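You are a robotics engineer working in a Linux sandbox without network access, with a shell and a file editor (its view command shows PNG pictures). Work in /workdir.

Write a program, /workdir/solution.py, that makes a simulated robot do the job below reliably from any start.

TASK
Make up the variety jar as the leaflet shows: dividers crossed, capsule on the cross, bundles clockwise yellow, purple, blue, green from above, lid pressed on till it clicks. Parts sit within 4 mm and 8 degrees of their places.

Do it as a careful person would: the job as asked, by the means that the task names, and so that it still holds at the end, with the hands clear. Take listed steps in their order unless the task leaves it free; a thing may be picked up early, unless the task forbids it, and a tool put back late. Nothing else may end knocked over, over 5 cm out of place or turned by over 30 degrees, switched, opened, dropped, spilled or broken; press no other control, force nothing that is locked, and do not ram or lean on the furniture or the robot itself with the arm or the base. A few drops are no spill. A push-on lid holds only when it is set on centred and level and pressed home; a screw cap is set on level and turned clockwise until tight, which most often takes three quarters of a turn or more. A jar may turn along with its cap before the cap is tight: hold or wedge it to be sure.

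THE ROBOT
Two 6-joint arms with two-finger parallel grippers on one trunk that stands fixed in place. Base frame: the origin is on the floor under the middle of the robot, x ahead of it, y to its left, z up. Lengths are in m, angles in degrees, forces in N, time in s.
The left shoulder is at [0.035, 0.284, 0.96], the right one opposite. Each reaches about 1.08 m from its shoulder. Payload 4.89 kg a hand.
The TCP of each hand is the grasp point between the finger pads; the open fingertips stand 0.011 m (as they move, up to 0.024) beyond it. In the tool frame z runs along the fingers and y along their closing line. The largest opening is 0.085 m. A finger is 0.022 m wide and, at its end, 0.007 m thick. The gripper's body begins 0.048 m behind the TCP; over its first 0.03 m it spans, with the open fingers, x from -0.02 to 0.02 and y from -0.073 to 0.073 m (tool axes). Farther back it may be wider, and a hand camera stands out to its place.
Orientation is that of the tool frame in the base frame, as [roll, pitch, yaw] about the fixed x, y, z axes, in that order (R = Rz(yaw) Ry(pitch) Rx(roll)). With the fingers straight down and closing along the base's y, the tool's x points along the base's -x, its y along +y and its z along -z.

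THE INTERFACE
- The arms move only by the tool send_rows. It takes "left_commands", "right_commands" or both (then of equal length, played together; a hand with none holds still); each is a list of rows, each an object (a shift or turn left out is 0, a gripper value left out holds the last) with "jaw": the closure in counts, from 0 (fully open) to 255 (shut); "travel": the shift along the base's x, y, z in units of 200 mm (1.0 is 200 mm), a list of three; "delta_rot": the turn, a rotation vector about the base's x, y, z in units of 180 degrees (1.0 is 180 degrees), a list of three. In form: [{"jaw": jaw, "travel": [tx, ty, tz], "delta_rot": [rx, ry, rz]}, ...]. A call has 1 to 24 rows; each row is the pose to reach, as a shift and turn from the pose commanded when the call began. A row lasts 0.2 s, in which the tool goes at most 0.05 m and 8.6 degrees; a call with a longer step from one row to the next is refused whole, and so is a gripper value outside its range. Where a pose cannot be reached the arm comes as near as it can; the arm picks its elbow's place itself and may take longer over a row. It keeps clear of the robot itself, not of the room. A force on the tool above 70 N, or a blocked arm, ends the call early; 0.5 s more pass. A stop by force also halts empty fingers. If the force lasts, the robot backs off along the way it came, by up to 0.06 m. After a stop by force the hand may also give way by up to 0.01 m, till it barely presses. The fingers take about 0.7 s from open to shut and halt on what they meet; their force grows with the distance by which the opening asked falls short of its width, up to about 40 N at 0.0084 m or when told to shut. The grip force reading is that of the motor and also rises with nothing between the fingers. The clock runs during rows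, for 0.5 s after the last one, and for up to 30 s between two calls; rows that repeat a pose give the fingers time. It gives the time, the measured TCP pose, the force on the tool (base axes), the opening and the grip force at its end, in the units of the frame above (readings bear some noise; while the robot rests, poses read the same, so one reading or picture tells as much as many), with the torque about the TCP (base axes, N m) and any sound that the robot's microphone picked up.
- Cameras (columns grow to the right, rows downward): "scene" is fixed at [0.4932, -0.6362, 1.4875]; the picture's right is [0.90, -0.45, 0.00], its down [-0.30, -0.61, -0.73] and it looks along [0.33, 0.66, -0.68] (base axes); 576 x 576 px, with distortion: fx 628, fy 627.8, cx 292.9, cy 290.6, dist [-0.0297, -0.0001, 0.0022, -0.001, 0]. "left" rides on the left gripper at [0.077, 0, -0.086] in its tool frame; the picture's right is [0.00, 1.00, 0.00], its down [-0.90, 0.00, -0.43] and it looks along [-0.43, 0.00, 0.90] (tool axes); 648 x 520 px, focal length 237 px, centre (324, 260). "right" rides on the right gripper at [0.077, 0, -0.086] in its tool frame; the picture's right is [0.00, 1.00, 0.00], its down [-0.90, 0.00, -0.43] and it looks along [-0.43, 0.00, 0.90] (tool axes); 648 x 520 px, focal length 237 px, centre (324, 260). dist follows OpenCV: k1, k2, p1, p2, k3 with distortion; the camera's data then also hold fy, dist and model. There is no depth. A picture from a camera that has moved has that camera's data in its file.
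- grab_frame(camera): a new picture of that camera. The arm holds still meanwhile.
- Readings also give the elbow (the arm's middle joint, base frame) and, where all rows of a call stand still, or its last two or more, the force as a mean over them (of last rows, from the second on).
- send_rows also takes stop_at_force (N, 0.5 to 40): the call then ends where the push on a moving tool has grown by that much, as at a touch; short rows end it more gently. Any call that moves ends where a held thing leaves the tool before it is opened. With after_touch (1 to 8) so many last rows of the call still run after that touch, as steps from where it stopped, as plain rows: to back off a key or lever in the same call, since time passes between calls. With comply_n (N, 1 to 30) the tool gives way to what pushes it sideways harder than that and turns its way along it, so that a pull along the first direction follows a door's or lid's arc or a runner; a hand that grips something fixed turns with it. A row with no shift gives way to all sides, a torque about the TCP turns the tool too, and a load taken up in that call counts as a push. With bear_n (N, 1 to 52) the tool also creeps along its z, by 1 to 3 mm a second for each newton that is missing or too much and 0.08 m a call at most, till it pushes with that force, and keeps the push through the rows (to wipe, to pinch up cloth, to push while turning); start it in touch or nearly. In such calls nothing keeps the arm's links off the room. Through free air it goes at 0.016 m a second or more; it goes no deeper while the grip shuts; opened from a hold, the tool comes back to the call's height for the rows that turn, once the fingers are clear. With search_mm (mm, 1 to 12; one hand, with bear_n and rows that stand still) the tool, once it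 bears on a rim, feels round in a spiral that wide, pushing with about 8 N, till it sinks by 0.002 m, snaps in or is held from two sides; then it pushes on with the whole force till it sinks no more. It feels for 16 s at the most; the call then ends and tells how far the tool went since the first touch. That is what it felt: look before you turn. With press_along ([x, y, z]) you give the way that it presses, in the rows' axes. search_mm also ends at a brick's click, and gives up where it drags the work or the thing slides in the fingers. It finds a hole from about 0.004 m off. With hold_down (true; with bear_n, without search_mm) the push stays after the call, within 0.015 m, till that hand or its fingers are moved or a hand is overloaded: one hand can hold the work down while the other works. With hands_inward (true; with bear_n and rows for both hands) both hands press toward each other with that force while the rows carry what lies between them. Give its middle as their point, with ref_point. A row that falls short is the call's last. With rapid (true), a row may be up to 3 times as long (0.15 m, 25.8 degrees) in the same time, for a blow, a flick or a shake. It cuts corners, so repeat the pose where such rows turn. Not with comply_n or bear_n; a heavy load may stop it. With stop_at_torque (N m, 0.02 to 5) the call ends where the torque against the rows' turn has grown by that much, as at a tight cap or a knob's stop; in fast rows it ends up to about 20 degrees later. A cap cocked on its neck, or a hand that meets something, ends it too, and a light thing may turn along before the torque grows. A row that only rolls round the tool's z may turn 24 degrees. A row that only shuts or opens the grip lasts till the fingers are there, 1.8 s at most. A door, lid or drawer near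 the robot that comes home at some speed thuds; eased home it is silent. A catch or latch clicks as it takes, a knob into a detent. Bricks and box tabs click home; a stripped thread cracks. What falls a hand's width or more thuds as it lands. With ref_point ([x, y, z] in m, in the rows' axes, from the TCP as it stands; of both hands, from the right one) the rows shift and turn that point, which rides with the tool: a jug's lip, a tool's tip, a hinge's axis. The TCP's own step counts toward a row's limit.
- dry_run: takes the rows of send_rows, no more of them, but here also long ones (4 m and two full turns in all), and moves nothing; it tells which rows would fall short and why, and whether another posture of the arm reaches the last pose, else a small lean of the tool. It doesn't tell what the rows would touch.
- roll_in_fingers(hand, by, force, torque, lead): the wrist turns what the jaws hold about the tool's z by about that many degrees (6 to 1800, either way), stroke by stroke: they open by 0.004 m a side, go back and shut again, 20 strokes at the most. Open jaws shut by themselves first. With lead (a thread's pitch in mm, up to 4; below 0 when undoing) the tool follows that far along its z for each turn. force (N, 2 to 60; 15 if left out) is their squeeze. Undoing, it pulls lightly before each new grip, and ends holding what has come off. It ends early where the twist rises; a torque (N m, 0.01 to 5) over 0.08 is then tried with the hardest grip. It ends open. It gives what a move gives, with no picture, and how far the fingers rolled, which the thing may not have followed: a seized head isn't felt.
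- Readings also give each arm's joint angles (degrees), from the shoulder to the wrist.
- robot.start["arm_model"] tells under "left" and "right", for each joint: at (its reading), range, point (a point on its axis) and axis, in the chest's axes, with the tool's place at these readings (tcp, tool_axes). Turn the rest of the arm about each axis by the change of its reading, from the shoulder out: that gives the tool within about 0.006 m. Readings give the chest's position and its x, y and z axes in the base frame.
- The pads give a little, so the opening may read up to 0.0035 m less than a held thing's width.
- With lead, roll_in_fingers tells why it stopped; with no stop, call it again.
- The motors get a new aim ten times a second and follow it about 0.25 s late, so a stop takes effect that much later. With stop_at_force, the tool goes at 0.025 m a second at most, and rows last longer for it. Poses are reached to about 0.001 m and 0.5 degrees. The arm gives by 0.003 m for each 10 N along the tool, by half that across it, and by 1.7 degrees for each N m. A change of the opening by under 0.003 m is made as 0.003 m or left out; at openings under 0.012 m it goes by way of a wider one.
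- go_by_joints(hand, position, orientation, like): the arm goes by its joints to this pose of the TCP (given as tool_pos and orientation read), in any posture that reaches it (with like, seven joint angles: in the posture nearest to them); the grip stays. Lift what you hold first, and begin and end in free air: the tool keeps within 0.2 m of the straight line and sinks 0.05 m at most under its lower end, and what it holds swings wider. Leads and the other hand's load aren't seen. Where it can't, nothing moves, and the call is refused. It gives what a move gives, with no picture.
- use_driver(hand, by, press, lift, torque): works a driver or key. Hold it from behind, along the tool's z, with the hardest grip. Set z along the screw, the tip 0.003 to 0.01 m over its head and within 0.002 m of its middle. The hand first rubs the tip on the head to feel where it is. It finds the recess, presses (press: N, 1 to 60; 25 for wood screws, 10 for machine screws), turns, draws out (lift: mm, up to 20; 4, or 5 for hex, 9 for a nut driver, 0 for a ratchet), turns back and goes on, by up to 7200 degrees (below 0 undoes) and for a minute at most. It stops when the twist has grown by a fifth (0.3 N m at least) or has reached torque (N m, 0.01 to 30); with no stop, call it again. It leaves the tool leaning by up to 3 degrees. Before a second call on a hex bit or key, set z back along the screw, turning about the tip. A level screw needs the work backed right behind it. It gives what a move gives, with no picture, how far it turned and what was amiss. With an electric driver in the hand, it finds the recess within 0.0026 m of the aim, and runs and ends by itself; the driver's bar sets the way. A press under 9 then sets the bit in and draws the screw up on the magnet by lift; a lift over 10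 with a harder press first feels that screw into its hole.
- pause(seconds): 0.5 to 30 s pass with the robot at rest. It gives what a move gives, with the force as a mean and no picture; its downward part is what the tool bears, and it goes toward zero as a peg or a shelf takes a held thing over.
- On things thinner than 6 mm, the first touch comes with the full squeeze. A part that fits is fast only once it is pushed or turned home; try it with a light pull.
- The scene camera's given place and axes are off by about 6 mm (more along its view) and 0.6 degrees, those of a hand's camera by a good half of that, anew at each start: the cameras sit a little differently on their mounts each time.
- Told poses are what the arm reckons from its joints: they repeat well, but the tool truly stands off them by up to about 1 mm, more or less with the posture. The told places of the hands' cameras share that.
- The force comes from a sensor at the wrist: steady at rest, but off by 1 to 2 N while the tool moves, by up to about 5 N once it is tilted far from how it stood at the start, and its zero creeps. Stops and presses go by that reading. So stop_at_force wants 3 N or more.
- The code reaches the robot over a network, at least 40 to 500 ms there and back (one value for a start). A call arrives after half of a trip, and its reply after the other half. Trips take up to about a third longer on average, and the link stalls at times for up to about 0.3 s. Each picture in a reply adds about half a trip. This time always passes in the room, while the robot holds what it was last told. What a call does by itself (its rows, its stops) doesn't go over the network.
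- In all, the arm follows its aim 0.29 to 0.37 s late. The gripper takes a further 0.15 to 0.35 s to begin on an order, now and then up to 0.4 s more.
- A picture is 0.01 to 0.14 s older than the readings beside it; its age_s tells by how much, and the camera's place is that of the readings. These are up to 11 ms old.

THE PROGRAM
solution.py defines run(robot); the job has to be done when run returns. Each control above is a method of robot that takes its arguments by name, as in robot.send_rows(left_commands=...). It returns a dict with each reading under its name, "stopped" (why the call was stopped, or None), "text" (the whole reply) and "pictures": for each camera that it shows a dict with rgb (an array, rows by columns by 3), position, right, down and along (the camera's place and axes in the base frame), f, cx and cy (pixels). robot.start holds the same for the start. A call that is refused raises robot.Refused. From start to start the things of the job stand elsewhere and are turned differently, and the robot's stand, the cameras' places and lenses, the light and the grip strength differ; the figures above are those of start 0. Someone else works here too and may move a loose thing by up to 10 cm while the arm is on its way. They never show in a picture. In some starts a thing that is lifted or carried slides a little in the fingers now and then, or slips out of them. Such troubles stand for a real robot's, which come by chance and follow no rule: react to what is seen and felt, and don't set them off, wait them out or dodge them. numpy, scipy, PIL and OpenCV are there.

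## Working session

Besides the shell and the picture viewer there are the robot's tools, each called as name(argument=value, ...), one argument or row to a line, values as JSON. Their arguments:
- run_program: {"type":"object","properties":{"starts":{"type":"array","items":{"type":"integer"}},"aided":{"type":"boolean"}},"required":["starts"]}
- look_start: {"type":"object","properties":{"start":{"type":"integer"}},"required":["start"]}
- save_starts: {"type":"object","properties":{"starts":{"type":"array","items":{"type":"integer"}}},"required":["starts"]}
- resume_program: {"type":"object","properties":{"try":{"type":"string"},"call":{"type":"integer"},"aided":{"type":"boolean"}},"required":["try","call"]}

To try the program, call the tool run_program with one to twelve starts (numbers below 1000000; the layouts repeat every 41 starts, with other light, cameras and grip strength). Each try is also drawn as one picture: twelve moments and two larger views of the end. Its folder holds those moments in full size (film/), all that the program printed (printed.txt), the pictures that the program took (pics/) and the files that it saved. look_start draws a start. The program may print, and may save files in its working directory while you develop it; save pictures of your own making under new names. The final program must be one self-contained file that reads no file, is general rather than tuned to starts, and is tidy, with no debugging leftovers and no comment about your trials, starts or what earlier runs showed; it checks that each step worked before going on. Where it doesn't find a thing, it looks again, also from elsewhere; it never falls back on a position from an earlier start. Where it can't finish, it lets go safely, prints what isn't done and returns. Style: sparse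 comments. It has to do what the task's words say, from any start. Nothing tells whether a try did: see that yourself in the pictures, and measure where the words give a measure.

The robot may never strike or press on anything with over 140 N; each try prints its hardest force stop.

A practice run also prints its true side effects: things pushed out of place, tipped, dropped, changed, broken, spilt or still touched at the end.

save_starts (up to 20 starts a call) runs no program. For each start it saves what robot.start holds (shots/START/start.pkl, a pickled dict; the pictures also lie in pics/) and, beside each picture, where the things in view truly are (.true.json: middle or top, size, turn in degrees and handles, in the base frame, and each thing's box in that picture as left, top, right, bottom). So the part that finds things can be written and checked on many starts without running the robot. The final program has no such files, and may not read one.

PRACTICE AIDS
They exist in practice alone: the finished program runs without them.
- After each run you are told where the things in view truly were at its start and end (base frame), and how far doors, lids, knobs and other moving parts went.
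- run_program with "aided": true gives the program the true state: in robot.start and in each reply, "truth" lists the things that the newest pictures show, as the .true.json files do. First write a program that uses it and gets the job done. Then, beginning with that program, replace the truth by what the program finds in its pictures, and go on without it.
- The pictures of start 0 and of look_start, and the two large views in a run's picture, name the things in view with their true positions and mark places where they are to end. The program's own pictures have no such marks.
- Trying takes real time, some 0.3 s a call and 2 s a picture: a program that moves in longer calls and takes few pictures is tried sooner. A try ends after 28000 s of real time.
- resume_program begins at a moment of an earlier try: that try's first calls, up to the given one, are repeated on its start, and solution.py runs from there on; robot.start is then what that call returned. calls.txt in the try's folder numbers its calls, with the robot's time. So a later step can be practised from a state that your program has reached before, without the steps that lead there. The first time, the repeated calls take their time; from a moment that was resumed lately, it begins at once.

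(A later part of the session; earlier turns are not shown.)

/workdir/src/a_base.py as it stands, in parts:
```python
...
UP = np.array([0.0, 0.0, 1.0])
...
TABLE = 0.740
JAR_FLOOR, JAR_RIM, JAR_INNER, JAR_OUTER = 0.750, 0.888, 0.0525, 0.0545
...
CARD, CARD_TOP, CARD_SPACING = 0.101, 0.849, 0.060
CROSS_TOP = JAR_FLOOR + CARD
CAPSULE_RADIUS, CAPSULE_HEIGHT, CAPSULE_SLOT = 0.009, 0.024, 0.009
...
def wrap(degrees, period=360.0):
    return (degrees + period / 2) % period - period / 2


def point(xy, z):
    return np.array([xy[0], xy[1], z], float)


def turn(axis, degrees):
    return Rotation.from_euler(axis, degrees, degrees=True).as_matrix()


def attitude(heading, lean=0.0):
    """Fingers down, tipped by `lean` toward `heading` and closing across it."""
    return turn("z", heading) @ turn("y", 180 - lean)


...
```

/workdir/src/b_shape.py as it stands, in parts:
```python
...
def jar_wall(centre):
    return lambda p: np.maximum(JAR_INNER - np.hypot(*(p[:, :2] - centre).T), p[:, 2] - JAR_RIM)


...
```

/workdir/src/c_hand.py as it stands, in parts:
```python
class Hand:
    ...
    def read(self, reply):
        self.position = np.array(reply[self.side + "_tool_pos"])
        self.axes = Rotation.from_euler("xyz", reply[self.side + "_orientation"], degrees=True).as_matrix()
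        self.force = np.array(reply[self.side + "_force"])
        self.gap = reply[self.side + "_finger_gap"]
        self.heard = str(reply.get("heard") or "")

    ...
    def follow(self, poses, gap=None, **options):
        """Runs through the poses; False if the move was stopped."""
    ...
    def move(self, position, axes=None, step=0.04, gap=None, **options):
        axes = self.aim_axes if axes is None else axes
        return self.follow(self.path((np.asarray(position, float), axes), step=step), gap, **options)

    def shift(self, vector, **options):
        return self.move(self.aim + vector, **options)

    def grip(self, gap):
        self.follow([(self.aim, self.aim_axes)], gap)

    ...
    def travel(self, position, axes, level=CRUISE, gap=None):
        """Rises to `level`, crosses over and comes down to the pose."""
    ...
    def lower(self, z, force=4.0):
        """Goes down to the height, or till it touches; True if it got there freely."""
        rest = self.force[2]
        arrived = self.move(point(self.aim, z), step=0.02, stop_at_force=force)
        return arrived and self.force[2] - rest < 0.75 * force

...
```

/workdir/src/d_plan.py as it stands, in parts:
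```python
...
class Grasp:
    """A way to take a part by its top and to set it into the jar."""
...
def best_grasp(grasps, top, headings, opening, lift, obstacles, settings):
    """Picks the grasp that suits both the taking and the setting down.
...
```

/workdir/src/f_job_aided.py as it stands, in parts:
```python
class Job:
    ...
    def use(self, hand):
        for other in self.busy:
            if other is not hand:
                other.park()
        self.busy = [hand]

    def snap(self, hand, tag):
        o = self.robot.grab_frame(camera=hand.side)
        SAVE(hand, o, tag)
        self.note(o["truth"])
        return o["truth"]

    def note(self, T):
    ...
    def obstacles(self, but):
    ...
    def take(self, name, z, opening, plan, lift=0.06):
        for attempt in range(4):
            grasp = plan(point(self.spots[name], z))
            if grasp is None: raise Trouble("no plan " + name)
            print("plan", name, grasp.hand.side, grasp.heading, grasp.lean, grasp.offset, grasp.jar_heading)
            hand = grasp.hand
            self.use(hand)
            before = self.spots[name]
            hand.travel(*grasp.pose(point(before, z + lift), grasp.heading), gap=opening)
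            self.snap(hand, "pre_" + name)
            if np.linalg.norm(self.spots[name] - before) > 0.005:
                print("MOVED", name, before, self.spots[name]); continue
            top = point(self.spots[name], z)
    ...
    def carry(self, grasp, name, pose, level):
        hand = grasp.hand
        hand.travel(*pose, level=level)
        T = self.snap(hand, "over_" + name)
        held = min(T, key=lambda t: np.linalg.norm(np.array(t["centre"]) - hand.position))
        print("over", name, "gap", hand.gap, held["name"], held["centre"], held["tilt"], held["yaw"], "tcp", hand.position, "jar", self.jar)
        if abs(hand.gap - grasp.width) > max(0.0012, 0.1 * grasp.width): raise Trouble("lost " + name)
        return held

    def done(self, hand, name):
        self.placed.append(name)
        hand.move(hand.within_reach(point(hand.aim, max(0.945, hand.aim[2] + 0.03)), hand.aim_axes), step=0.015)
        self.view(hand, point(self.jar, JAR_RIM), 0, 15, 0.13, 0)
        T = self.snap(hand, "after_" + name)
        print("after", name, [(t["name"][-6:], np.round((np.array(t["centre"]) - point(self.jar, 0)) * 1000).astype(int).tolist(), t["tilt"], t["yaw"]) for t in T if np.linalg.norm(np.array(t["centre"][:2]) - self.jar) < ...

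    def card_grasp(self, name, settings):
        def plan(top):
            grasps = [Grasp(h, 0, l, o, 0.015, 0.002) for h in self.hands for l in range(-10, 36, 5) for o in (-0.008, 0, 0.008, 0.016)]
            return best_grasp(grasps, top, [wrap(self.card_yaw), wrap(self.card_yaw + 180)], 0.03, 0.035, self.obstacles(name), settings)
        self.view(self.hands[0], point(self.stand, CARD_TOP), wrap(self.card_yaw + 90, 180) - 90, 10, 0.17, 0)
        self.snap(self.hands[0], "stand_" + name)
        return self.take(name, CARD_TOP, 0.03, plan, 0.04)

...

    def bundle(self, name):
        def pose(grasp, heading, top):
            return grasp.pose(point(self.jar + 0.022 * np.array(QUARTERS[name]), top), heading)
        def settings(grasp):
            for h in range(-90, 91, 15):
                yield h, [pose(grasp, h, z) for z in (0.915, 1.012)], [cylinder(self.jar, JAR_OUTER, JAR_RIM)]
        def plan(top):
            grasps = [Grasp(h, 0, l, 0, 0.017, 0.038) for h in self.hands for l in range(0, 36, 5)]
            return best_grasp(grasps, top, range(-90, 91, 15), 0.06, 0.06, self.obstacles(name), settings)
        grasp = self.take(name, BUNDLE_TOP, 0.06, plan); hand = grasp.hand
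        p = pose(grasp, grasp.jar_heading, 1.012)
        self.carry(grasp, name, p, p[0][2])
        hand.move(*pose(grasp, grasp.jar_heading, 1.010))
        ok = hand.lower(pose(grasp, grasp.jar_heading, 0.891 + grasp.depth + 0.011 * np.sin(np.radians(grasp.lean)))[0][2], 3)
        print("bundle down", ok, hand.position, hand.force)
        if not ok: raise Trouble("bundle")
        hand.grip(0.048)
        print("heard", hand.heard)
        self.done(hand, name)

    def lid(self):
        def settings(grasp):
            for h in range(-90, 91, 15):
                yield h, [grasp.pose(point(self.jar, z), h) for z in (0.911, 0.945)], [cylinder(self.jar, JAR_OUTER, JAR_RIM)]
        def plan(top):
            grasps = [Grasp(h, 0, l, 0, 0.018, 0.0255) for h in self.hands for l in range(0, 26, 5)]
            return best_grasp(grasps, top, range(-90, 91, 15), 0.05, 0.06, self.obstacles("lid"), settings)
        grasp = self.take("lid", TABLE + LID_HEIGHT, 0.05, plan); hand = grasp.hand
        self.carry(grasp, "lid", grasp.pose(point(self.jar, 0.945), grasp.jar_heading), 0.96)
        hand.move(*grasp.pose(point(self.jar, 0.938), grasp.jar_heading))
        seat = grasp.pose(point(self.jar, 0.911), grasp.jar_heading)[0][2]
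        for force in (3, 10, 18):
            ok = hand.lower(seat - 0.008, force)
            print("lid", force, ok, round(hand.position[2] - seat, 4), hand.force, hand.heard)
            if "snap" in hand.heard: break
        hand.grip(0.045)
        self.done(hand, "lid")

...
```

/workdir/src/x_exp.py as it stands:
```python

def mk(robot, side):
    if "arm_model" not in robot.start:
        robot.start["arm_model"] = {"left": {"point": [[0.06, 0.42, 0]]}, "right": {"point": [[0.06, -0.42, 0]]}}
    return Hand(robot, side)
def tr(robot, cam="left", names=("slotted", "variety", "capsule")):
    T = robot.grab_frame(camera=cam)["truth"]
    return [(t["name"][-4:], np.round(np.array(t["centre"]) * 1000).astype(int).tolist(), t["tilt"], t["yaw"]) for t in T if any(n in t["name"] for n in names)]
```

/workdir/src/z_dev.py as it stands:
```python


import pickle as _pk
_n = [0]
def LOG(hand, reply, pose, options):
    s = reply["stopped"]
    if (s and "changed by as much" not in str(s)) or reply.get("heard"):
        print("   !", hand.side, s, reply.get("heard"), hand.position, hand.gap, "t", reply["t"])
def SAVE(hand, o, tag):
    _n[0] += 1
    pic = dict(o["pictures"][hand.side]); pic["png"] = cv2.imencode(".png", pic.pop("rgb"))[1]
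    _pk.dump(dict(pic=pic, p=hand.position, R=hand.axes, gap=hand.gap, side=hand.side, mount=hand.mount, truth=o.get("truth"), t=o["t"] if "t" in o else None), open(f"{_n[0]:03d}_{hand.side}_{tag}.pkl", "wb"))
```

resume_program(
  try="013_start2",
  call=66,
  aided=true,
)

```text
start 2: the program ran to its end; ended at 132 s after 19 calls; force stops 0; side effects: gj card1 is still touched; picture: runs/014_start2/film.png
truly, at the start (base frame, m): slotted divider middle [0.825, 0.289, 0.798], turned -114.0 degrees; slotted divider middle [0.88, 0.265, 0.798], turned -114.0 degrees; drying capsule middle [0.907, 0.021, 0.752], turned 67.0 degrees; small bundle middle [0.838, -0.222, 0.799], turned -79.0 degrees; small bundle middle [0.718, -0.181, 0.799], turned -67.0 degrees; small bundle middle [0.758, -0.262, 0.799], turned -55.0 degrees; small bundle middle [0.798, -0.141, 0.799], turned -43.0 degrees; knobbed copper lid middle [0.686, 0.18, 0.757], turned 73.0 degrees; bundle tray middle [0.778, -0.201, 0.748], turned -64.0 degrees; variety jar middle [0.775, 0.03, 0.817], turned -90.0 degrees
truly, at the end (base frame, m): slotted divider middle [0.776, 0.029, 0.799], turned -90.0 degrees; slotted divider middle [0.776, 0.029, 0.84], turned -180.0 degrees; drying capsule middle [0.907, 0.021, 0.752], turned 67.0 degrees; small bundle middle [0.838, -0.222, 0.799], turned -79.0 degrees; small bundle middle [0.718, -0.181, 0.799], turned -67.0 degrees; small bundle middle [0.758, -0.262, 0.799], turned -55.0 degrees; small bundle middle [0.798, -0.141, 0.799], turned -43.0 degrees; knobbed copper lid middle [0.686, 0.18, 0.757], turned 73.0 degrees; variety jar middle [0.776, 0.029, 0.817], turned -90.0 degrees; bundle tray middle [0.778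, -0.201, 0.748], turned -64.0 degrees; divider stand middle [0.851, 0.277, 0.755], turned -114.0 degrees; leaflet middle [1.099, 0.107, 0.873], turned -71.0 degrees
[0.7754 0.0291 0.902 ] [-0.2 -0.1  0.3] [('ider', [775, 29, 799], 12, -90.0), ('ider', [776, 29, 842], 180, -180.0), (' jar', [775, 29, 817], 0, -90.0)]
1 -0.0006 [0.  0.3 0.3] [('ider', [775, 29, 799], 12, -90.0), ('ider', [775, 29, 841], 180, -180.0), (' jar', [775, 29, 817], 0, -90.0)]
2 -0.0007 [-0.3  0.   2.6] [('ider', [775, 29, 799], 12, -90.0), ('ider', [775, 29, 841], 180, -180.0), (' jar', [775, 29, 817], 0, -90.0)]
3 -0.0008 [-0.3 -0.1  4.4] [('ider', [775, 29, 799], 12, -90.0), ('ider', [776, 29, 841], 180, -180.0), (' jar', [775, 29, 817], 0, -90.0)]
4 -0.001 [-0.5  0.1  7.8] [('ider', [776, 29, 799], 12, -90.0), ('ider', [776, 29, 841], 180, -180.0), (' jar', [775, 29, 817], 0, -90.0)]
5 -0.0015 [-0.4  0.4 15. ] [('ider', [776, 29, 799], 13, -90.0), ('ider', [776, 29, 840], 179, -180.0), (' jar', [775, 29, 817], 0, -90.0)]
6 -0.0017 [-1.1  0.7 22.5] [('ider', [776, 29, 799], 13, -90.0), ('ider', [776, 29, 840], 179, -180.0), (' jar', [776, 29, 817], 0, -90.0)]
```

```bash
cd /workdir; sed -n 36,50p runs/013_start2/calls.txt | tr '\n' ';'
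cat > exp.py <<'E'
def run(robot):
    h = mk(robot, "left")
    print(h.position, h.gap, tr(robot, names=("slotted","variety")))
    G = Grasp(h, 0, 0, 0, 0.015, 0.002)
    jar = np.array([0.775, 0.03])
    first = True
    for (fx, a, dy) in [(0.0015, 1.5, 0.0035), (0.0015, 1.5, -0.0035), (0, 0, 0.0035), (0.003, 3, -0.0035), (0.003, 1.5, 0.003), (0, 1.5, -0.003)]:
        tilt = turn("y", -a)
        pose = lambda z, y: G.pose(point(jar + [fx, y], JAR_FLOOR) + tilt @ UP * (CARD + z - JAR_FLOOR), 90, tilt)
        if first: h.move(*pose(0.9, 0))
        first = False
        ok = h.move(*pose(0.7515, 0), step=0.02, stop_at_force=3)
        h.move(*pose(0.7515, dy), step=0.001)
        f = h.force.copy()
        ok2 = h.lower(h.aim[2] - 0.002, 3)
        print((fx, a, dy), ok, ok2, f, h.force, tr(robot, names=("slotted","variety")))
        h.grip(0.013)
        h.shift(0.022 * UP, step=0.004)
        robot.pause(seconds=1.0)
        T = robot.grab_frame(camera="left")["truth"]
        c = [t for t in T if "slotted" in t["name"] and t["tilt"] < 90][0]; jar = np.array([t for t in T if "variety" in t["name"]][0]["centre"][:2])
        print("    ->", c["centre"], c["tilt"], c["yaw"], jar)
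        h.grip(0.022)
        side = np.sign(c["centre"][0] - jar[0] - fx + 1e-6)
        top = np.array([c["centre"][0] + side * 0.04 * np.sin(np.radians(c["tilt"])), c["centre"][1], 0.851])
        h.move(G.pose(top + 0.02 * UP, 90)[0], G.pose(top, 90)[1])
        h.lower(G.pose(top, 90)[0][2], 3)
        h.grip(0)
        h.shift(0.006 * UP)
E
cat src/a_base.py src/b_shape.py src/c_hand.py src/d_plan.py src/z_dev.py src/x_exp.py exp.py > solution.py
```

```text
36 62.0 s send_rows;37 64.3 s send_rows;38 64.4 s grab_frame;39 65.4 s send_rows;40 67.2 s send_rows;41 68.7 s send_rows;42 68.8 s grab_frame;43 70.2 s send_rows;44 72.9 s send_rows;45 73.0 s grab_frame;46 74.0 s send_rows;47 80.6 s send_rows;48 82.0 s send_rows;49 83.9 s send_rows;50 85.6 s send_rows;
```

resume_program(
  try="013_start2",
  call=45,
  aided=true,
)

```text
start 2: the program ran to its end; ended at 178 s after 80 calls; force stops 0; side effects: gj card0 is still touched; picture: runs/015_start2/film.png
truly, at the start (base frame, m): slotted divider middle [0.825, 0.289, 0.798], turned -114.0 degrees; slotted divider middle [0.88, 0.265, 0.798], turned -114.0 degrees; drying capsule middle [0.907, 0.021, 0.752], turned 67.0 degrees; small bundle middle [0.838, -0.222, 0.799], turned -79.0 degrees; small bundle middle [0.718, -0.181, 0.799], turned -67.0 degrees; small bundle middle [0.758, -0.262, 0.799], turned -55.0 degrees; small bundle middle [0.798, -0.141, 0.799], turned -43.0 degrees; knobbed copper lid middle [0.686, 0.18, 0.757], turned 73.0 degrees; bundle tray middle [0.778, -0.201, 0.748], turned -64.0 degrees; variety jar middle [0.775, 0.03, 0.817], turned -90.0 degrees
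truly, at the end (base frame, m): slotted divider middle [0.786, 0.029, 0.804], turned -90.0 degrees; slotted divider middle [0.878, 0.265, 0.798], turned -114.0 degrees; drying capsule middle [0.907, 0.021, 0.752], turned 67.0 degrees; small bundle middle [0.838, -0.222, 0.799], turned -79.0 degrees; small bundle middle [0.718, -0.181, 0.799], turned -67.0 degrees; small bundle middle [0.758, -0.262, 0.799], turned -55.0 degrees; small bundle middle [0.798, -0.141, 0.799], turned -43.0 degrees; knobbed copper lid middle [0.686, 0.18, 0.757], turned 73.0 degrees; variety jar middle [0.776, 0.029, 0.817], turned -87.0 degrees; bundle tray middle [0.778, -0.201, 0.748], turned -64.0 degrees; divider stand middle [0.851, 0.277, 0.755], turned -114.0 degrees; leaflet middle [1.099, 0.107, 0.873], turned -71.0 degrees
[0.7661 0.0289 1.0131] 0.002 [('ider', [770, 28, 953], 4, -90.0), ('ider', [878, 265, 798], 178, -114.0), (' jar', [775, 30, 817], 0, -90.0)]
(0.0015, 1.5, 0.0035) True False [-0.5 -0.3 -0.6] [-0.4  0.   0. ] [('ider', [776, 33, 800], 2, -90.0), ('ider', [878, 265, 798], 178, -114.0), (' jar', [775, 32, 817], 0, -90.0)]
    -> [0.769, 0.032, 0.8] 10 -91.0 [0.775 0.032]
(0.0015, 1.5, -0.0035) False False [-1.   2.3 13.3] [-1.2  0.3  1.7] [('ider', [772, 31, 800], 3, -90.0), ('ider', [878, 265, 798], 178, -114.0), (' jar', [775, 31, 817], 0, -89.0)]
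    -> [0.78, 0.03, 0.799] 12 -91.0 [0.775 0.031]
(0, 0, 0.0035) False True [ 0.1 -3.4 12.7] [ 0.2 -3.  14.3] [('ider', [779, 33, 800], 3, -90.0), ('ider', [878, 265, 798], 178, -114.0), (' jar', [776, 32, 817], 0, -89.0)]
    -> [0.771, 0.032, 0.799] 12 -91.0 [0.776 0.032]
(0.003, 3, -0.0035) False False [-1.4  3.1 12.5] [-0.6  0.   0.9] [('ider', [775, 29, 800], 1, -90.0), ('ider', [878, 265, 798], 178, -114.0), (' jar', [775, 30, 817], 0, -88.0)]
    -> [0.782, 0.03, 0.8] 9 -90.0 [0.775 0.03 ]
(0.003, 1.5, 0.003) False False [ 0.4 -2.7 10.7] [ 0.3 -0.2  1. ] [('ider', [779, 32, 800], 3, -90.0), ('ider', [878, 265, 798], 178, -114.0), (' jar', [776, 31, 817], 0, -88.0)]
    -> [0.771, 0.032, 0.799] 12 -90.0 [0.776 0.031]
(0, 1.5, -0.003) False False [-0.9  3.7 11.4] [-0.4  0.6  1.9] [('ider', [772, 29, 800], 3, -90.0), ('ider', [878, 265, 798], 178, -114.0), (' jar', [776, 29, 817], 0, -87.0)]
    -> [0.78, 0.029, 0.799] 12 -90.0 [0.776 0.029]
```

```bash
cd /workdir; cat > exp.py <<'E'
class J2(Job):
    def survey(self):
        self.note(self.robot.start["truth"])
        if self.jar is None or self.stand is None:
            self.use(self.hands[0]); self.hands[0].travel(np.array([0.76, 0.15, 1.12]), attitude(0, 50)); self.snap(self.hands[0], "s")

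    def first_divider(self):
        tilt = turn("y", -3)
        def pose(grasp, heading, foot):
            return grasp.pose(point(self.jar + [0.007, 0], JAR_FLOOR) + tilt @ UP * (CARD + foot - JAR_FLOOR), heading, tilt)
        def settings(grasp):
            for h in (-90, 90):
                yield h, [pose(grasp, h, z) for z in (JAR_FLOOR + 0.002, JAR_RIM + 0.015)], [jar_wall(self.jar)]
        grasp = self.card_grasp("first", settings); hand = grasp.hand
        p = pose(grasp, grasp.jar_heading, JAR_RIM + 0.015)
        self.carry(grasp, "first", p, p[0][2])
        hand.move(*pose(grasp, grasp.jar_heading, JAR_RIM + 0.012))
        ok = hand.move(*pose(grasp, grasp.jar_heading, JAR_FLOOR + 0.001), step=0.02, stop_at_force=3)
        print("first down", ok, hand.position, hand.force)
        hand.grip(0.013)
        hand.shift(0.02 * UP, step=0.004)
        self.done(hand, "first")

    def second_divider(self):
        def pose(grasp, foot, dx=0.0):
            return grasp.pose(point(self.jar + [dx, 0], foot + CARD), 0)
        def settings(grasp):
            yield 0, [pose(grasp, z) for z in (0.768, JAR_RIM + 0.015)], [jar_wall(self.jar)]
        grasp = self.card_grasp("second", settings); hand = grasp.hand
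        p = pose(grasp, JAR_RIM + 0.015)
        self.carry(grasp, "second", p, p[0][2])
        hand.move(*pose(grasp, JAR_RIM + 0.012))
        goal = pose(grasp, 0.771)[0]
        hand.move(pose(grasp, 0.815)[0], step=0.02, stop_at_force=3)
        hand.move(point(goal[:2] + [-0.002, 0], hand.aim[2]))
        ok = hand.lower(goal[2], 3)
        for cycle in range(12):
            print(" mesh", cycle, ok, round(hand.position[2] - goal[2] + 0.771, 4), round(hand.position[0] - goal[0], 4), hand.force, [(t[1][0], t[2]) for t in tr(self.robot, hand.side, ("slotted", "variety")) if abs(t[1][1] / 1000 - self.jar[1]) < .02])
            if hand.position[2] < goal[2] + 0.004: break
            z = hand.position[2]
            x = hand.aim[0] - goal[0]
            xs = list(np.linspace(x, -0.003, 4)[1:]) + [-0.003, -0.001, 0.001, 0.003] if cycle else [0, 0.0015, 0.003]
            hand.follow([(point(goal[:2] + [dx, 0], z + 0.0002), hand.aim_axes) for dx in xs])
            ok = hand.lower(goal[2], 3)
        hand.move(point(goal, hand.aim[2]))
        hand.grip(0.013)
        self.done(hand, "second")

    def run(self):
        self.survey(); self.first_divider(); self.second_divider()

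def run(robot):
    try: J2(robot).run()
    except Trouble as e: print("TROUBLE", e)
E
cat src/a_base.py src/b_shape.py src/c_hand.py src/d_plan.py src/f_job_aided.py src/z_dev.py src/x_exp.py exp.py > solution.py
```

```text
(no output)
```

run_program(
  starts=[0,1,3,4,9],
  aided=true,
)

```text
start 0: the program ran to its end; ended at 78 s after 53 calls; force stops 0; side effects: none; picture: runs/016_start0/film.png
truly, at the start (base frame, m): slotted divider middle [0.807, 0.26, 0.798], turned -68.0 degrees; slotted divider middle [0.862, 0.282, 0.798], turned -68.0 degrees; drying capsule middle [0.799, -0.052, 0.752], turned 126.0 degrees; small bundle middle [0.85, -0.297, 0.799], turned -73.0 degrees; small bundle middle [0.726, -0.267, 0.799], turned -61.0 degrees; small bundle middle [0.773, -0.344, 0.799], turned -49.0 degrees; small bundle middle [0.803, -0.22, 0.799], turned -37.0 degrees; knobbed copper lid middle [0.754, 0.448, 0.757], turned 8.0 degrees; variety jar middle [0.775, 0.03, 0.817], turned -90.0 degrees; bundle tray middle [0.788, -0.282, 0.748], turned -58.0 degrees
truly, at the end (base frame, m): slotted divider middle [0.776, 0.03, 0.8], turned 90.0 degrees; slotted divider middle [0.776, 0.03, 0.8], turned 0.0 degrees; drying capsule middle [0.799, -0.052, 0.752], turned 126.0 degrees; small bundle middle [0.85, -0.297, 0.799], turned -73.0 degrees; small bundle middle [0.726, -0.267, 0.799], turned -61.0 degrees; small bundle middle [0.773, -0.344, 0.799], turned -49.0 degrees; small bundle middle [0.803, -0.22, 0.799], turned -37.0 degrees; knobbed copper lid middle [0.754, 0.448, 0.757], turned 8.0 degrees; variety jar middle [0.777, 0.03, 0.817], turned -90.0 degrees; leaflet middle [1.082, -0.01, 0.873],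 turned -81.0 degrees; divider stand middle [0.835, 0.271, 0.755], turned -68.0 degrees; bundle tray middle [0.788, -0.282, 0.748], turned -58.0 degrees
plan first left -68.0 0 0 90
over first gap 0.002 slotted divider [0.772, 0.03, 0.947] 3 90.0 tcp [0.7678 0.0301 1.0128] jar [0.775 0.03 ]
first down False [0.7762 0.0304 0.8715] [ 0.2 -0.5  1.4]
after first [('ivider', [-4, 0, 799], 13, 90.0)] [0.775 0.03 ]
plan second left -68.0 0 0 0
over second gap 0.002 slotted divider [0.775, 0.029, 0.953] 180 0.0 tcp [0.7746 0.0298 1.0131] jar [0.775 0.03 ]
 mesh 0 False 0.7909 -0.0018 [ 0.  -0.3  0.1] [(773, 11), (774, 180), (775, 0)]
 mesh 1 False 0.7903 0.003 [-0.3 -0.1  0. ] [(778, 8), (778, 180), (777, 0)]
 mesh 2 False 0.7891 0.0031 [ 0.2 -0.3 -0.1] [(778, 6), (778, 180), (777, 0)]
 mesh 3 False 0.7863 0.0026 [-0.4 -0.3  0.3] [(777, 3), (778, 180), (776, 0)]
 mesh 4 True 0.7711 0.0035 [ 0.  -0.4  0.4] [(779, 0), (779, 180), (777, 0)]
after second [('ivider', [-1, 0, 800], 0, 90.0), ('ivider', [-1, 0, 800], 180, 0.0)] [0.777 0.03 ]

start 1: the program ran to its end; ended at 75 s after 50 calls; force stops 0; side effects: none; picture: runs/016_start1/film.png
truly, at the start (base frame, m): slotted divider middle [0.718, 0.231, 0.798], turned -83.0 degrees; slotted divider middle [0.777, 0.238, 0.798], turned -83.0 degrees; drying capsule middle [0.903, 0.146, 0.752], turned 129.0 degrees; small bundle middle [0.906, -0.332, 0.799], turned -100.0 degrees; small bundle middle [0.808, -0.25, 0.799], turned -88.0 degrees; small bundle middle [0.816, -0.34, 0.799], turned -76.0 degrees; small bundle middle [0.898, -0.243, 0.799], turned -64.0 degrees; knobbed copper lid middle [0.766, 0.54, 0.757], turned -173.0 degrees; bundle tray middle [0.857, -0.291, 0.748], turned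 -85.0 degrees; variety jar middle [0.775, 0.08, 0.817], turned -90.0 degrees; divider stand middle [0.747, 0.234, 0.755], turned -83.0 degrees
truly, at the end (base frame, m): slotted divider middle [0.777, 0.08, 0.8], turned 90.0 degrees; slotted divider middle [0.777, 0.08, 0.8], turned 0.0 degrees; drying capsule middle [0.903, 0.146, 0.752], turned 129.0 degrees; small bundle middle [0.906, -0.332, 0.799], turned -100.0 degrees; small bundle middle [0.808, -0.25, 0.799], turned -88.0 degrees; small bundle middle [0.816, -0.34, 0.799], turned -76.0 degrees; small bundle middle [0.898, -0.243, 0.799], turned -64.0 degrees; knobbed copper lid middle [0.766, 0.54, 0.757], turned -173.0 degrees; variety jar middle [0.777, 0.08, 0.817], turned -90.0 degrees; leaflet middle [1.07, 0.089, 0.873], turned -101.0 degrees; divider stand middle [0.749, 0.235, 0.755], turned -83.0 degrees; bundle tray middle [0.857, -0.291, 0.748], turned -85.0 degrees
plan first left -83.0 0 0 90
over first gap 0.002 slotted divider [0.771, 0.081, 0.953] 3 90.0 tcp [0.7678 0.0802 1.0132] jar [0.775 0.08 ]
first down True [0.776  0.0799 0.8608] [-0.1  0.2  0.4]
after first [('ivider', [-4, 0, 799], 13, 90.0)] [0.775 0.08 ]
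plan second left -83.0 0 0 0
over second gap 0.002 slotted divider [0.775, 0.08, 0.953] 180 0.0 tcp [0.775  0.0799 1.013 ] jar [0.775 0.08 ]
 mesh 0 False 0.7943 -0.0017 [0.3 0.3 1.7] [(773, 11), (774, 180), (775, 0)]
 mesh 1 False 0.7932 0.0022 [-0.2  0.5  0.4] [(777, 8), (777, 180), (776, 0)]
 mesh 2 False 0.7898 0.0034 [0.2 0.4 0.4] [(778, 3), (779, 180), (777, 0)]
 mesh 3 True 0.7713 0.0033 [-0.4  0.6  0.6] [(779, 0), (779, 180), (777, 0)]
after second [('ivider', [0, 0, 800], 0, 90.0), ('ivider', [0, 0, 800], 180, 0.0)] [0.777 0.08 ]

start 3: the program ran to its end; ended at 100 s after 51 calls; force stops 0; side effects: none; picture: runs/016_start3/film.png
truly, at the start (base frame, m): slotted divider middle [0.69, 0.347, 0.798], turned -120.0 degrees; slotted divider middle [0.742, 0.317, 0.798], turned -120.0 degrees; drying capsule middle [0.922, -0.037, 0.752], turned -6.0 degrees; small bundle middle [0.932, -0.347, 0.799], turned -95.0 degrees; small bundle middle [0.828, -0.273, 0.799], turned -83.0 degrees; small bundle middle [0.843, -0.362, 0.799], turned -71.0 degrees; small bundle middle [0.917, -0.258, 0.799], turned -59.0 degrees; knobbed copper lid middle [0.914, 0.413, 0.757], turned 89.0 degrees; divider stand middle [0.716, 0.332, 0.755], turned -120.0 degrees; variety jar middle [0.775, 0.03, 0.817], turned -90.0 degrees
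truly, at the end (base frame, m): slotted divider middle [0.776, 0.031, 0.8], turned -90.0 degrees; slotted divider middle [0.776, 0.031, 0.8], turned -180.0 degrees; drying capsule middle [0.922, -0.037, 0.752], turned -6.0 degrees; small bundle middle [0.932, -0.347, 0.799], turned -95.0 degrees; small bundle middle [0.828, -0.273, 0.799], turned -83.0 degrees; small bundle middle [0.843, -0.362, 0.799], turned -71.0 degrees; small bundle middle [0.917, -0.258, 0.799], turned -59.0 degrees; knobbed copper lid middle [0.914, 0.413, 0.757], turned 89.0 degrees; variety jar middle [0.777, 0.031, 0.817], turned -90.0 degrees; leaflet middle [1.106, 0.082, 0.873], turned -77.0 degrees; divider stand middle [0.714, 0.333, 0.755], turned -120.0 degrees; bundle tray middle [0.88, -0.31, 0.748], turned -80.0 degrees
plan first left 60.0 0 0 90
over first gap 0.002 slotted divider [0.772, 0.03, 0.953] 3 -90.0 tcp [0.7681 0.0297 1.0128] jar [0.775 0.03 ]
first down True [0.7759 0.0298 0.861 ] [-0.3  0.   0.3]
after first [('ivider', [-4, 0, 799], 12, -90.0)] [0.775 0.03 ]
plan second left 60.0 0 0 0
over second gap 0.002 slotted divider [0.774, 0.031, 0.947] 180 -180.0 tcp [0.7744 0.0303 1.0131] jar [0.775 0.03 ]
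 mesh 0 False 0.7971 -0.0019 [0.  0.1 1.1] [(772, 10), (773, 180), (774, 0)]
 mesh 1 False 0.7956 0.003 [-0.6  0.8 -0.2] [(777, 6), (778, 180), (776, 0)]
 mesh 2 False 0.7892 0.0027 [-0.3 -0.6  0.4] [(777, 0), (778, 180), (776, 0)]
 mesh 3 True 0.7714 0.0038 [-0.1 -1.1  0.2] [(779, 1), (778, 180), (777, 0)]
after second [('ivider', [-1, 0, 800], 0, -90.0), ('ivider', [-1, 0, 800], 180, -180.0)] [0.777 0.031]

start 4: the program ran to its end; ended at 85 s after 50 calls; force stops 0; side effects: none; picture: runs/016_start4/film.png
truly, at the start (base frame, m): slotted divider middle [0.794, 0.17, 0.798], turned -72.0 degrees; slotted divider middle [0.851, 0.189, 0.798], turned -72.0 degrees; drying capsule middle [0.676, -0.069, 0.752], turned 3.0 degrees; small bundle middle [0.949, -0.352, 0.799], turned -112.0 degrees; small bundle middle [0.871, -0.252, 0.799], turned -100.0 degrees; small bundle middle [0.859, -0.341, 0.799], turned -88.0 degrees; small bundle middle [0.96, -0.263, 0.799], turned -76.0 degrees; knobbed copper lid middle [0.864, 0.528, 0.757], turned 128.0 degrees; variety jar middle [0.775, 0.03, 0.817], turned -90.0 degrees
truly, at the end (base frame, m): slotted divider middle [0.777, 0.03, 0.8], turned 90.0 degrees; slotted divider middle [0.777, 0.03, 0.8], turned 0.0 degrees; drying capsule middle [0.676, -0.069, 0.752], turned 3.0 degrees; small bundle middle [0.949, -0.352, 0.799], turned -112.0 degrees; small bundle middle [0.871, -0.252, 0.799], turned -100.0 degrees; small bundle middle [0.859, -0.341, 0.799], turned -88.0 degrees; small bundle middle [0.96, -0.263, 0.799], turned -76.0 degrees; knobbed copper lid middle [0.864, 0.528, 0.757], turned 128.0 degrees; variety jar middle [0.777, 0.03, 0.817], turned -90.0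 degrees; leaflet middle [1.05, 0.142, 0.873], turned -92.0 degrees; divider stand middle [0.822, 0.18, 0.755], turned -72.0 degrees; bundle tray middle [0.91, -0.302, 0.748], turned -97.0 degrees
plan first left -72.0 0 0 90
over first gap 0.0021 slotted divider [0.772, 0.029, 0.952] 3 90.0 tcp [0.7684 0.03   1.0124] jar [0.775 0.03 ]
first down True [0.7753 0.0301 0.861 ] [-0.1 -0.7 -0.1]
after first [('ivider', [-4, 0, 799], 13, 90.0)] [0.775 0.03 ]
plan second left -72.0 0 0 0
over second gap 0.0021 slotted divider [0.776, 0.03, 0.953] 180 0.0 tcp [0.7754 0.0298 1.0135] jar [0.775 0.03 ]
 mesh 0 False 0.7904 -0.0022 [ 0.2  0.3 -0.1] [(773, 10), (773, 180), (775, 0)]
 mesh 1 False 0.7895 0.0027 [ 0.9  0.1 -0.1] [(778, 5), (778, 180), (776, 0)]
 mesh 2 False 0.7823 0.0036 [ 0.6  0.1 -1.2] [(779, 0), (779, 180), (777, 0)]
 mesh 3 True 0.7711 0.0032 [ 0.2 -0.1 -0.7] [(779, 1), (778, 180), (777, 0)]
after second [('ivider', [0, 0, 800], 0, 90.0), ('ivider', [0, 0, 800], 180, 0.0)] [0.777 0.03 ]

start 9: the program ran to its end; ended at 5 s after 3 calls; force stops 0; side effects: none; picture: runs/016_start9/film.png
truly, at the start (base frame, m): slotted divider middle [0.905, 0.154, 0.798], turned -79.0 degrees; slotted divider middle [0.964, 0.165, 0.798], turned -79.0 degrees; drying capsule middle [0.819, 0.252, 0.752], turned 138.0 degrees; small bundle middle [0.95, -0.41, 0.799], turned -97.0 degrees; small bundle middle [0.849, -0.334, 0.799], turned -85.0 degrees; small bundle middle [0.861, -0.423, 0.799], turned -73.0 degrees; small bundle middle [0.938, -0.321, 0.799], turned -61.0 degrees; knobbed copper lid middle [0.967, 0.442, 0.757], turned -169.0 degrees; divider stand middle [0.934, 0.159, 0.755], turned -79.0 degrees; variety jar middle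 [0.875, -0.02, 0.817], turned -90.0 degrees; bundle tray middle [0.899, -0.372, 0.748], turned -82.0 degrees
truly, at the end (base frame, m): slotted divider middle [0.905, 0.154, 0.798], turned -79.0 degrees; slotted divider middle [0.964, 0.165, 0.798], turned -79.0 degrees; drying capsule middle [0.819, 0.252, 0.752], turned 138.0 degrees; small bundle middle [0.95, -0.41, 0.799], turned -97.0 degrees; small bundle middle [0.849, -0.334, 0.799], turned -85.0 degrees; small bundle middle [0.861, -0.423, 0.799], turned -73.0 degrees; small bundle middle [0.938, -0.321, 0.799], turned -61.0 degrees; knobbed copper lid middle [0.967, 0.442, 0.757], turned -169.0 degrees; variety jar middle [0.875, -0.02, 0.817], turned -90.0 degrees; divider stand middle [0.934, 0.159, 0.755], turned -79.0 degrees; leaflet middle [1.13, 0.009, 0.873], turned -90.0 degrees
TROUBLE no plan first
```

```bash
cd /workdir; python3 - <<'E'
import re
s=open('src/f_job_aided.py').read()
a=s.index("    def first_divider(self):"); b=s.index("    def bundle(self, name):")
s=s[:a]+'''    def first_divider(self):
        def pose(grasp, heading, foot):
            sunk = (JAR_RIM - foot) / (JAR_RIM - JAR_FLOOR)
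            tilt = turn("y", -10 + 7 * sunk)
            return grasp.pose(point(self.jar + [0.007 * sunk, 0], foot) + CARD * tilt @ UP, heading, tilt)
        def settings(grasp):
            for h in (-90, 90):
                yield h, [pose(grasp, h, z) for z in (JAR_FLOOR + 0.001, 0.8, 0.85, JAR_RIM + 0.015)], [jar_wall(self.jar)]
        grasp = self.card_grasp("first", settings); hand = grasp.hand
        p = pose(grasp, grasp.jar_heading, JAR_RIM + 0.015)
        self.carry(grasp, "first", p, p[0][2])
        hand.move(*pose(grasp, grasp.jar_heading, JAR_RIM + 0.012))
        ok = hand.follow([pose(grasp, grasp.jar_heading, z) for z in np.linspace(JAR_RIM, JAR_FLOOR + 0.001, 10)], stop_at_force=3)
        print("first down", ok, hand.position - pose(grasp, grasp.jar_heading, JAR_FLOOR)[0], hand.force)
        hand.grip(0.013)
        hand.shift(0.02 * UP, step=0.004)
        self.done(hand, "first")

    def second_divider(self):
        def pose(grasp, foot, dx=0.0):
            return grasp.pose(point(self.jar + [dx, 0], foot + CARD), 0)
        def settings(grasp):
            yield 0, [pose(grasp, z) for z in (0.768, JAR_RIM + 0.015)], [jar_wall(self.jar)]
        grasp = self.card_grasp("second", settings); hand = grasp.hand
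        p = pose(grasp, JAR_RIM + 0.015)
        self.carry(grasp, "second", p, p[0][2])
        hand.move(*pose(grasp, JAR_RIM + 0.012))
        goal = pose(grasp, 0.771)[0]
        hand.move(pose(grasp, 0.815)[0], step=0.02, stop_at_force=3)
        hand.move(point(goal[:2] + [-0.002, 0], hand.aim[2]))
        ok = hand.lower(goal[2], 3)
        log = []
        for cycle in range(12):
            log.append(round(hand.position[2] - goal[2] + 0.771, 4))
            if hand.position[2] < goal[2] + 0.004: break
            z = hand.position[2]
            x = hand.aim[0] - goal[0]
            xs = list(np.linspace(x, -0.003, 4)[1:]) + [-0.003, -0.001, 0.001, 0.003] if cycle else [0, 0.0015, 0.003]
            hand.follow([(point(goal[:2] + [dx, 0], z + 0.0002), hand.aim_axes) for dx in xs])
            ok = hand.lower(goal[2], 3)
        print("mesh", np.array(log))
        hand.move(point(goal, hand.aim[2]))
        hand.grip(0.013)
        self.done(hand, "second")

    def capsule(self):
        height = TABLE + CAPSULE_HEIGHT
        def settings(grasp):
            for h in range(-45, 46, 45):
                yield h, [grasp.pose(point(self.jar, z), h) for z in (0.866, 0.925)], [jar_wall(self.jar)]
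        def plan(top):
            grasps = [Grasp(h, 0, l, 0, 0.011, 0.018) for h in self.hands for l in range(-10, 26, 5)]
            return best_grasp(grasps, top, range(-165, 180, 15), 0.04, 0.06, self.obstacles("capsule"), settings)
        if plan(point(self.spots["capsule"], height)) is None:
            solids = self.obstacles("capsule")
            cells = np.array([(x, y, 0.755) for x in np.arange(0.66, 0.82, 0.01) for y in np.arange(-0.3, 0.3, 0.01)])
            room = np.min([solid(cells) for solid in solids[:2] + solids[3:]], 0)
            free = cells[np.argmax(np.minimum(room, 0.09) - 0.1 * np.hypot(*(cells[:, :2] - self.spots["capsule"]).T))][:2]
            def aside(grasp):
                for h in range(-165, 180, 15):
                    yield h, [grasp.pose(point(free, z), h) for z in (height, height + 0.16)], solids
            def plan2(top):
                grasps = [Grasp(h, 0, l, 0, 0.011, 0.018) for h in self.hands for l in range(-30, 61, 5)]
                return best_grasp(grasps, top, range(-165, 180, 15), 0.04, 0.06, solids, aside)
            grasp = self.take("capsule", height, 0.04, plan2); hand = grasp.hand
            hand.travel(*grasp.pose(point(free, height + 0.015), grasp.jar_heading))
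            hand.lower(grasp.pose(point(free, height - 0.003), grasp.jar_heading)[0][2], 3)
            hand.grip(0.04); hand.shift(0.06 * UP)
            self.snap(hand, "aside")
            print("aside", free, self.spots["capsule"])
        grasp = self.take("capsule", height, 0.04, plan); hand = grasp.hand
        T = self.snap(hand, "held_capsule")
        yaw = [t for t in T if "capsule" in t["name"]][0]["yaw"]
        h = wrap(grasp.heading - yaw - grasp.jar_heading, 90) + grasp.jar_heading
        self.carry(grasp, "capsule", grasp.pose(point(self.jar, 0.925), h), 0.96)
        hand.move(*grasp.pose(point(self.jar, 0.889), h))
        T = self.snap(hand, "near_capsule")
        cap = np.array([t for t in T if "capsule" in t["name"]][0]["centre"])
        dv = [t for t in T if "slotted" in t["name"]]
        cross = np.mean([t["centre"][:2] for t in dv], 0)
        dyaw = wrap(np.mean([wrap(t["yaw"], 90) for t in dv]) - [t for t in T if "capsule" in t["name"]][0]["yaw"], 90)
        home = hand.aim + point(cross - cap[:2], CROSS_TOP + 0.012 - cap[2])
        hand.move(home + 0.004 * UP, turn("z", dyaw) @ hand.aim_axes)
        spots = sorted(itertools.product(np.arange(-4, 5) * 0.0005, repeat=2), key=lambda d: np.hypot(*d))
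        for k, d in enumerate(spots[:30]):
            hand.move(home + point(d, 0.002))
            ok = hand.lower(home[2] - 0.008, 4)
            if hand.position[2] < home[2] - 0.004: break
            hand.shift(0.002 * UP)
        print(" peck", k, np.round(np.array(d) * 1000, 1), ok, np.round((hand.position - home) * 1000, 1), hand.force)
        hand.grip(0.028)
        self.done(hand, "capsule")

'''+s[b:]
s=s.replace("for o in (-0.008, 0, 0.008, 0.016)]","for o in (-0.008, 0, 0.008, 0.016, 0.024)]")
s=s.replace('''print("over", name, "gap", hand.gap, held["name"], held["centre"], held["tilt"], held["yaw"], "tcp", hand.position, "jar", self.jar)''',
 '''size = held["size"][2]; rel = hand.axes.T @ (np.array(held["centre"]) - hand.position); gp = grasp.pose(np.zeros(3), 0); rel0 = gp[1].T @ (-size / 2 * UP - gp[0])
        if np.linalg.norm(rel - rel0) > 0.002 or held["tilt"] % 180 not in (0, 1, 179, 9, 10, 11): print("SLIP", name, np.round((rel - rel0) * 1000, 1), held["tilt"], hand.gap)''')
s=s.replace('''print("after", name, [(''','''if name in ("second", "capsule", "lid"): print("after", name, [(''')
s=s.replace('''        print("bundle down", ok, hand.position, hand.force)\n''','').replace('''        print("heard", hand.heard)\n''','')
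s=s.replace('''print("plan", name, grasp.hand.side, grasp.heading, grasp.lean, grasp.offset, grasp.jar_heading)''','''print(name[:3], grasp.hand.side[0], grasp.heading, grasp.lean, grasp.offset, grasp.jar_heading, end="; ")''')
s=s.replace('''            print("lid", force, ok, round(hand.position[2] - seat, 4), hand.force, hand.heard)\n''','')
s=s.replace('''        self.note(self.robot.start["truth"])\n''','''        self.note(self.robot.start["truth"])\n        _pk.dump(self.robot.start["truth"], open("truth0.pk", "wb"))\n''')
open('src/f_job_aided.py','w').write(s)
s=open('src/z_dev.py').read()
s=s.replace('''if (s and "changed by as much" not in str(s)) or reply.get("heard"):
        print("   !", hand.side, s, reply.get("heard"), hand.position, hand.gap, "t", reply["t"])''','''if s and "changed by as much" not in str(s): print("   !", hand.side, s, hand.position, hand.gap, "t", reply["t"])
    if reply.get("heard"): print("   heard", reply["heard"], reply["t"])''')
open('src/z_dev.py','w').write(s)
E
cat src/a_base.py src/b_shape.py src/c_hand.py src/d_plan.py src/f_job_aided.py src/z_dev.py > solution.py; python3 -c "import solution"
```

```text
(no output)
```

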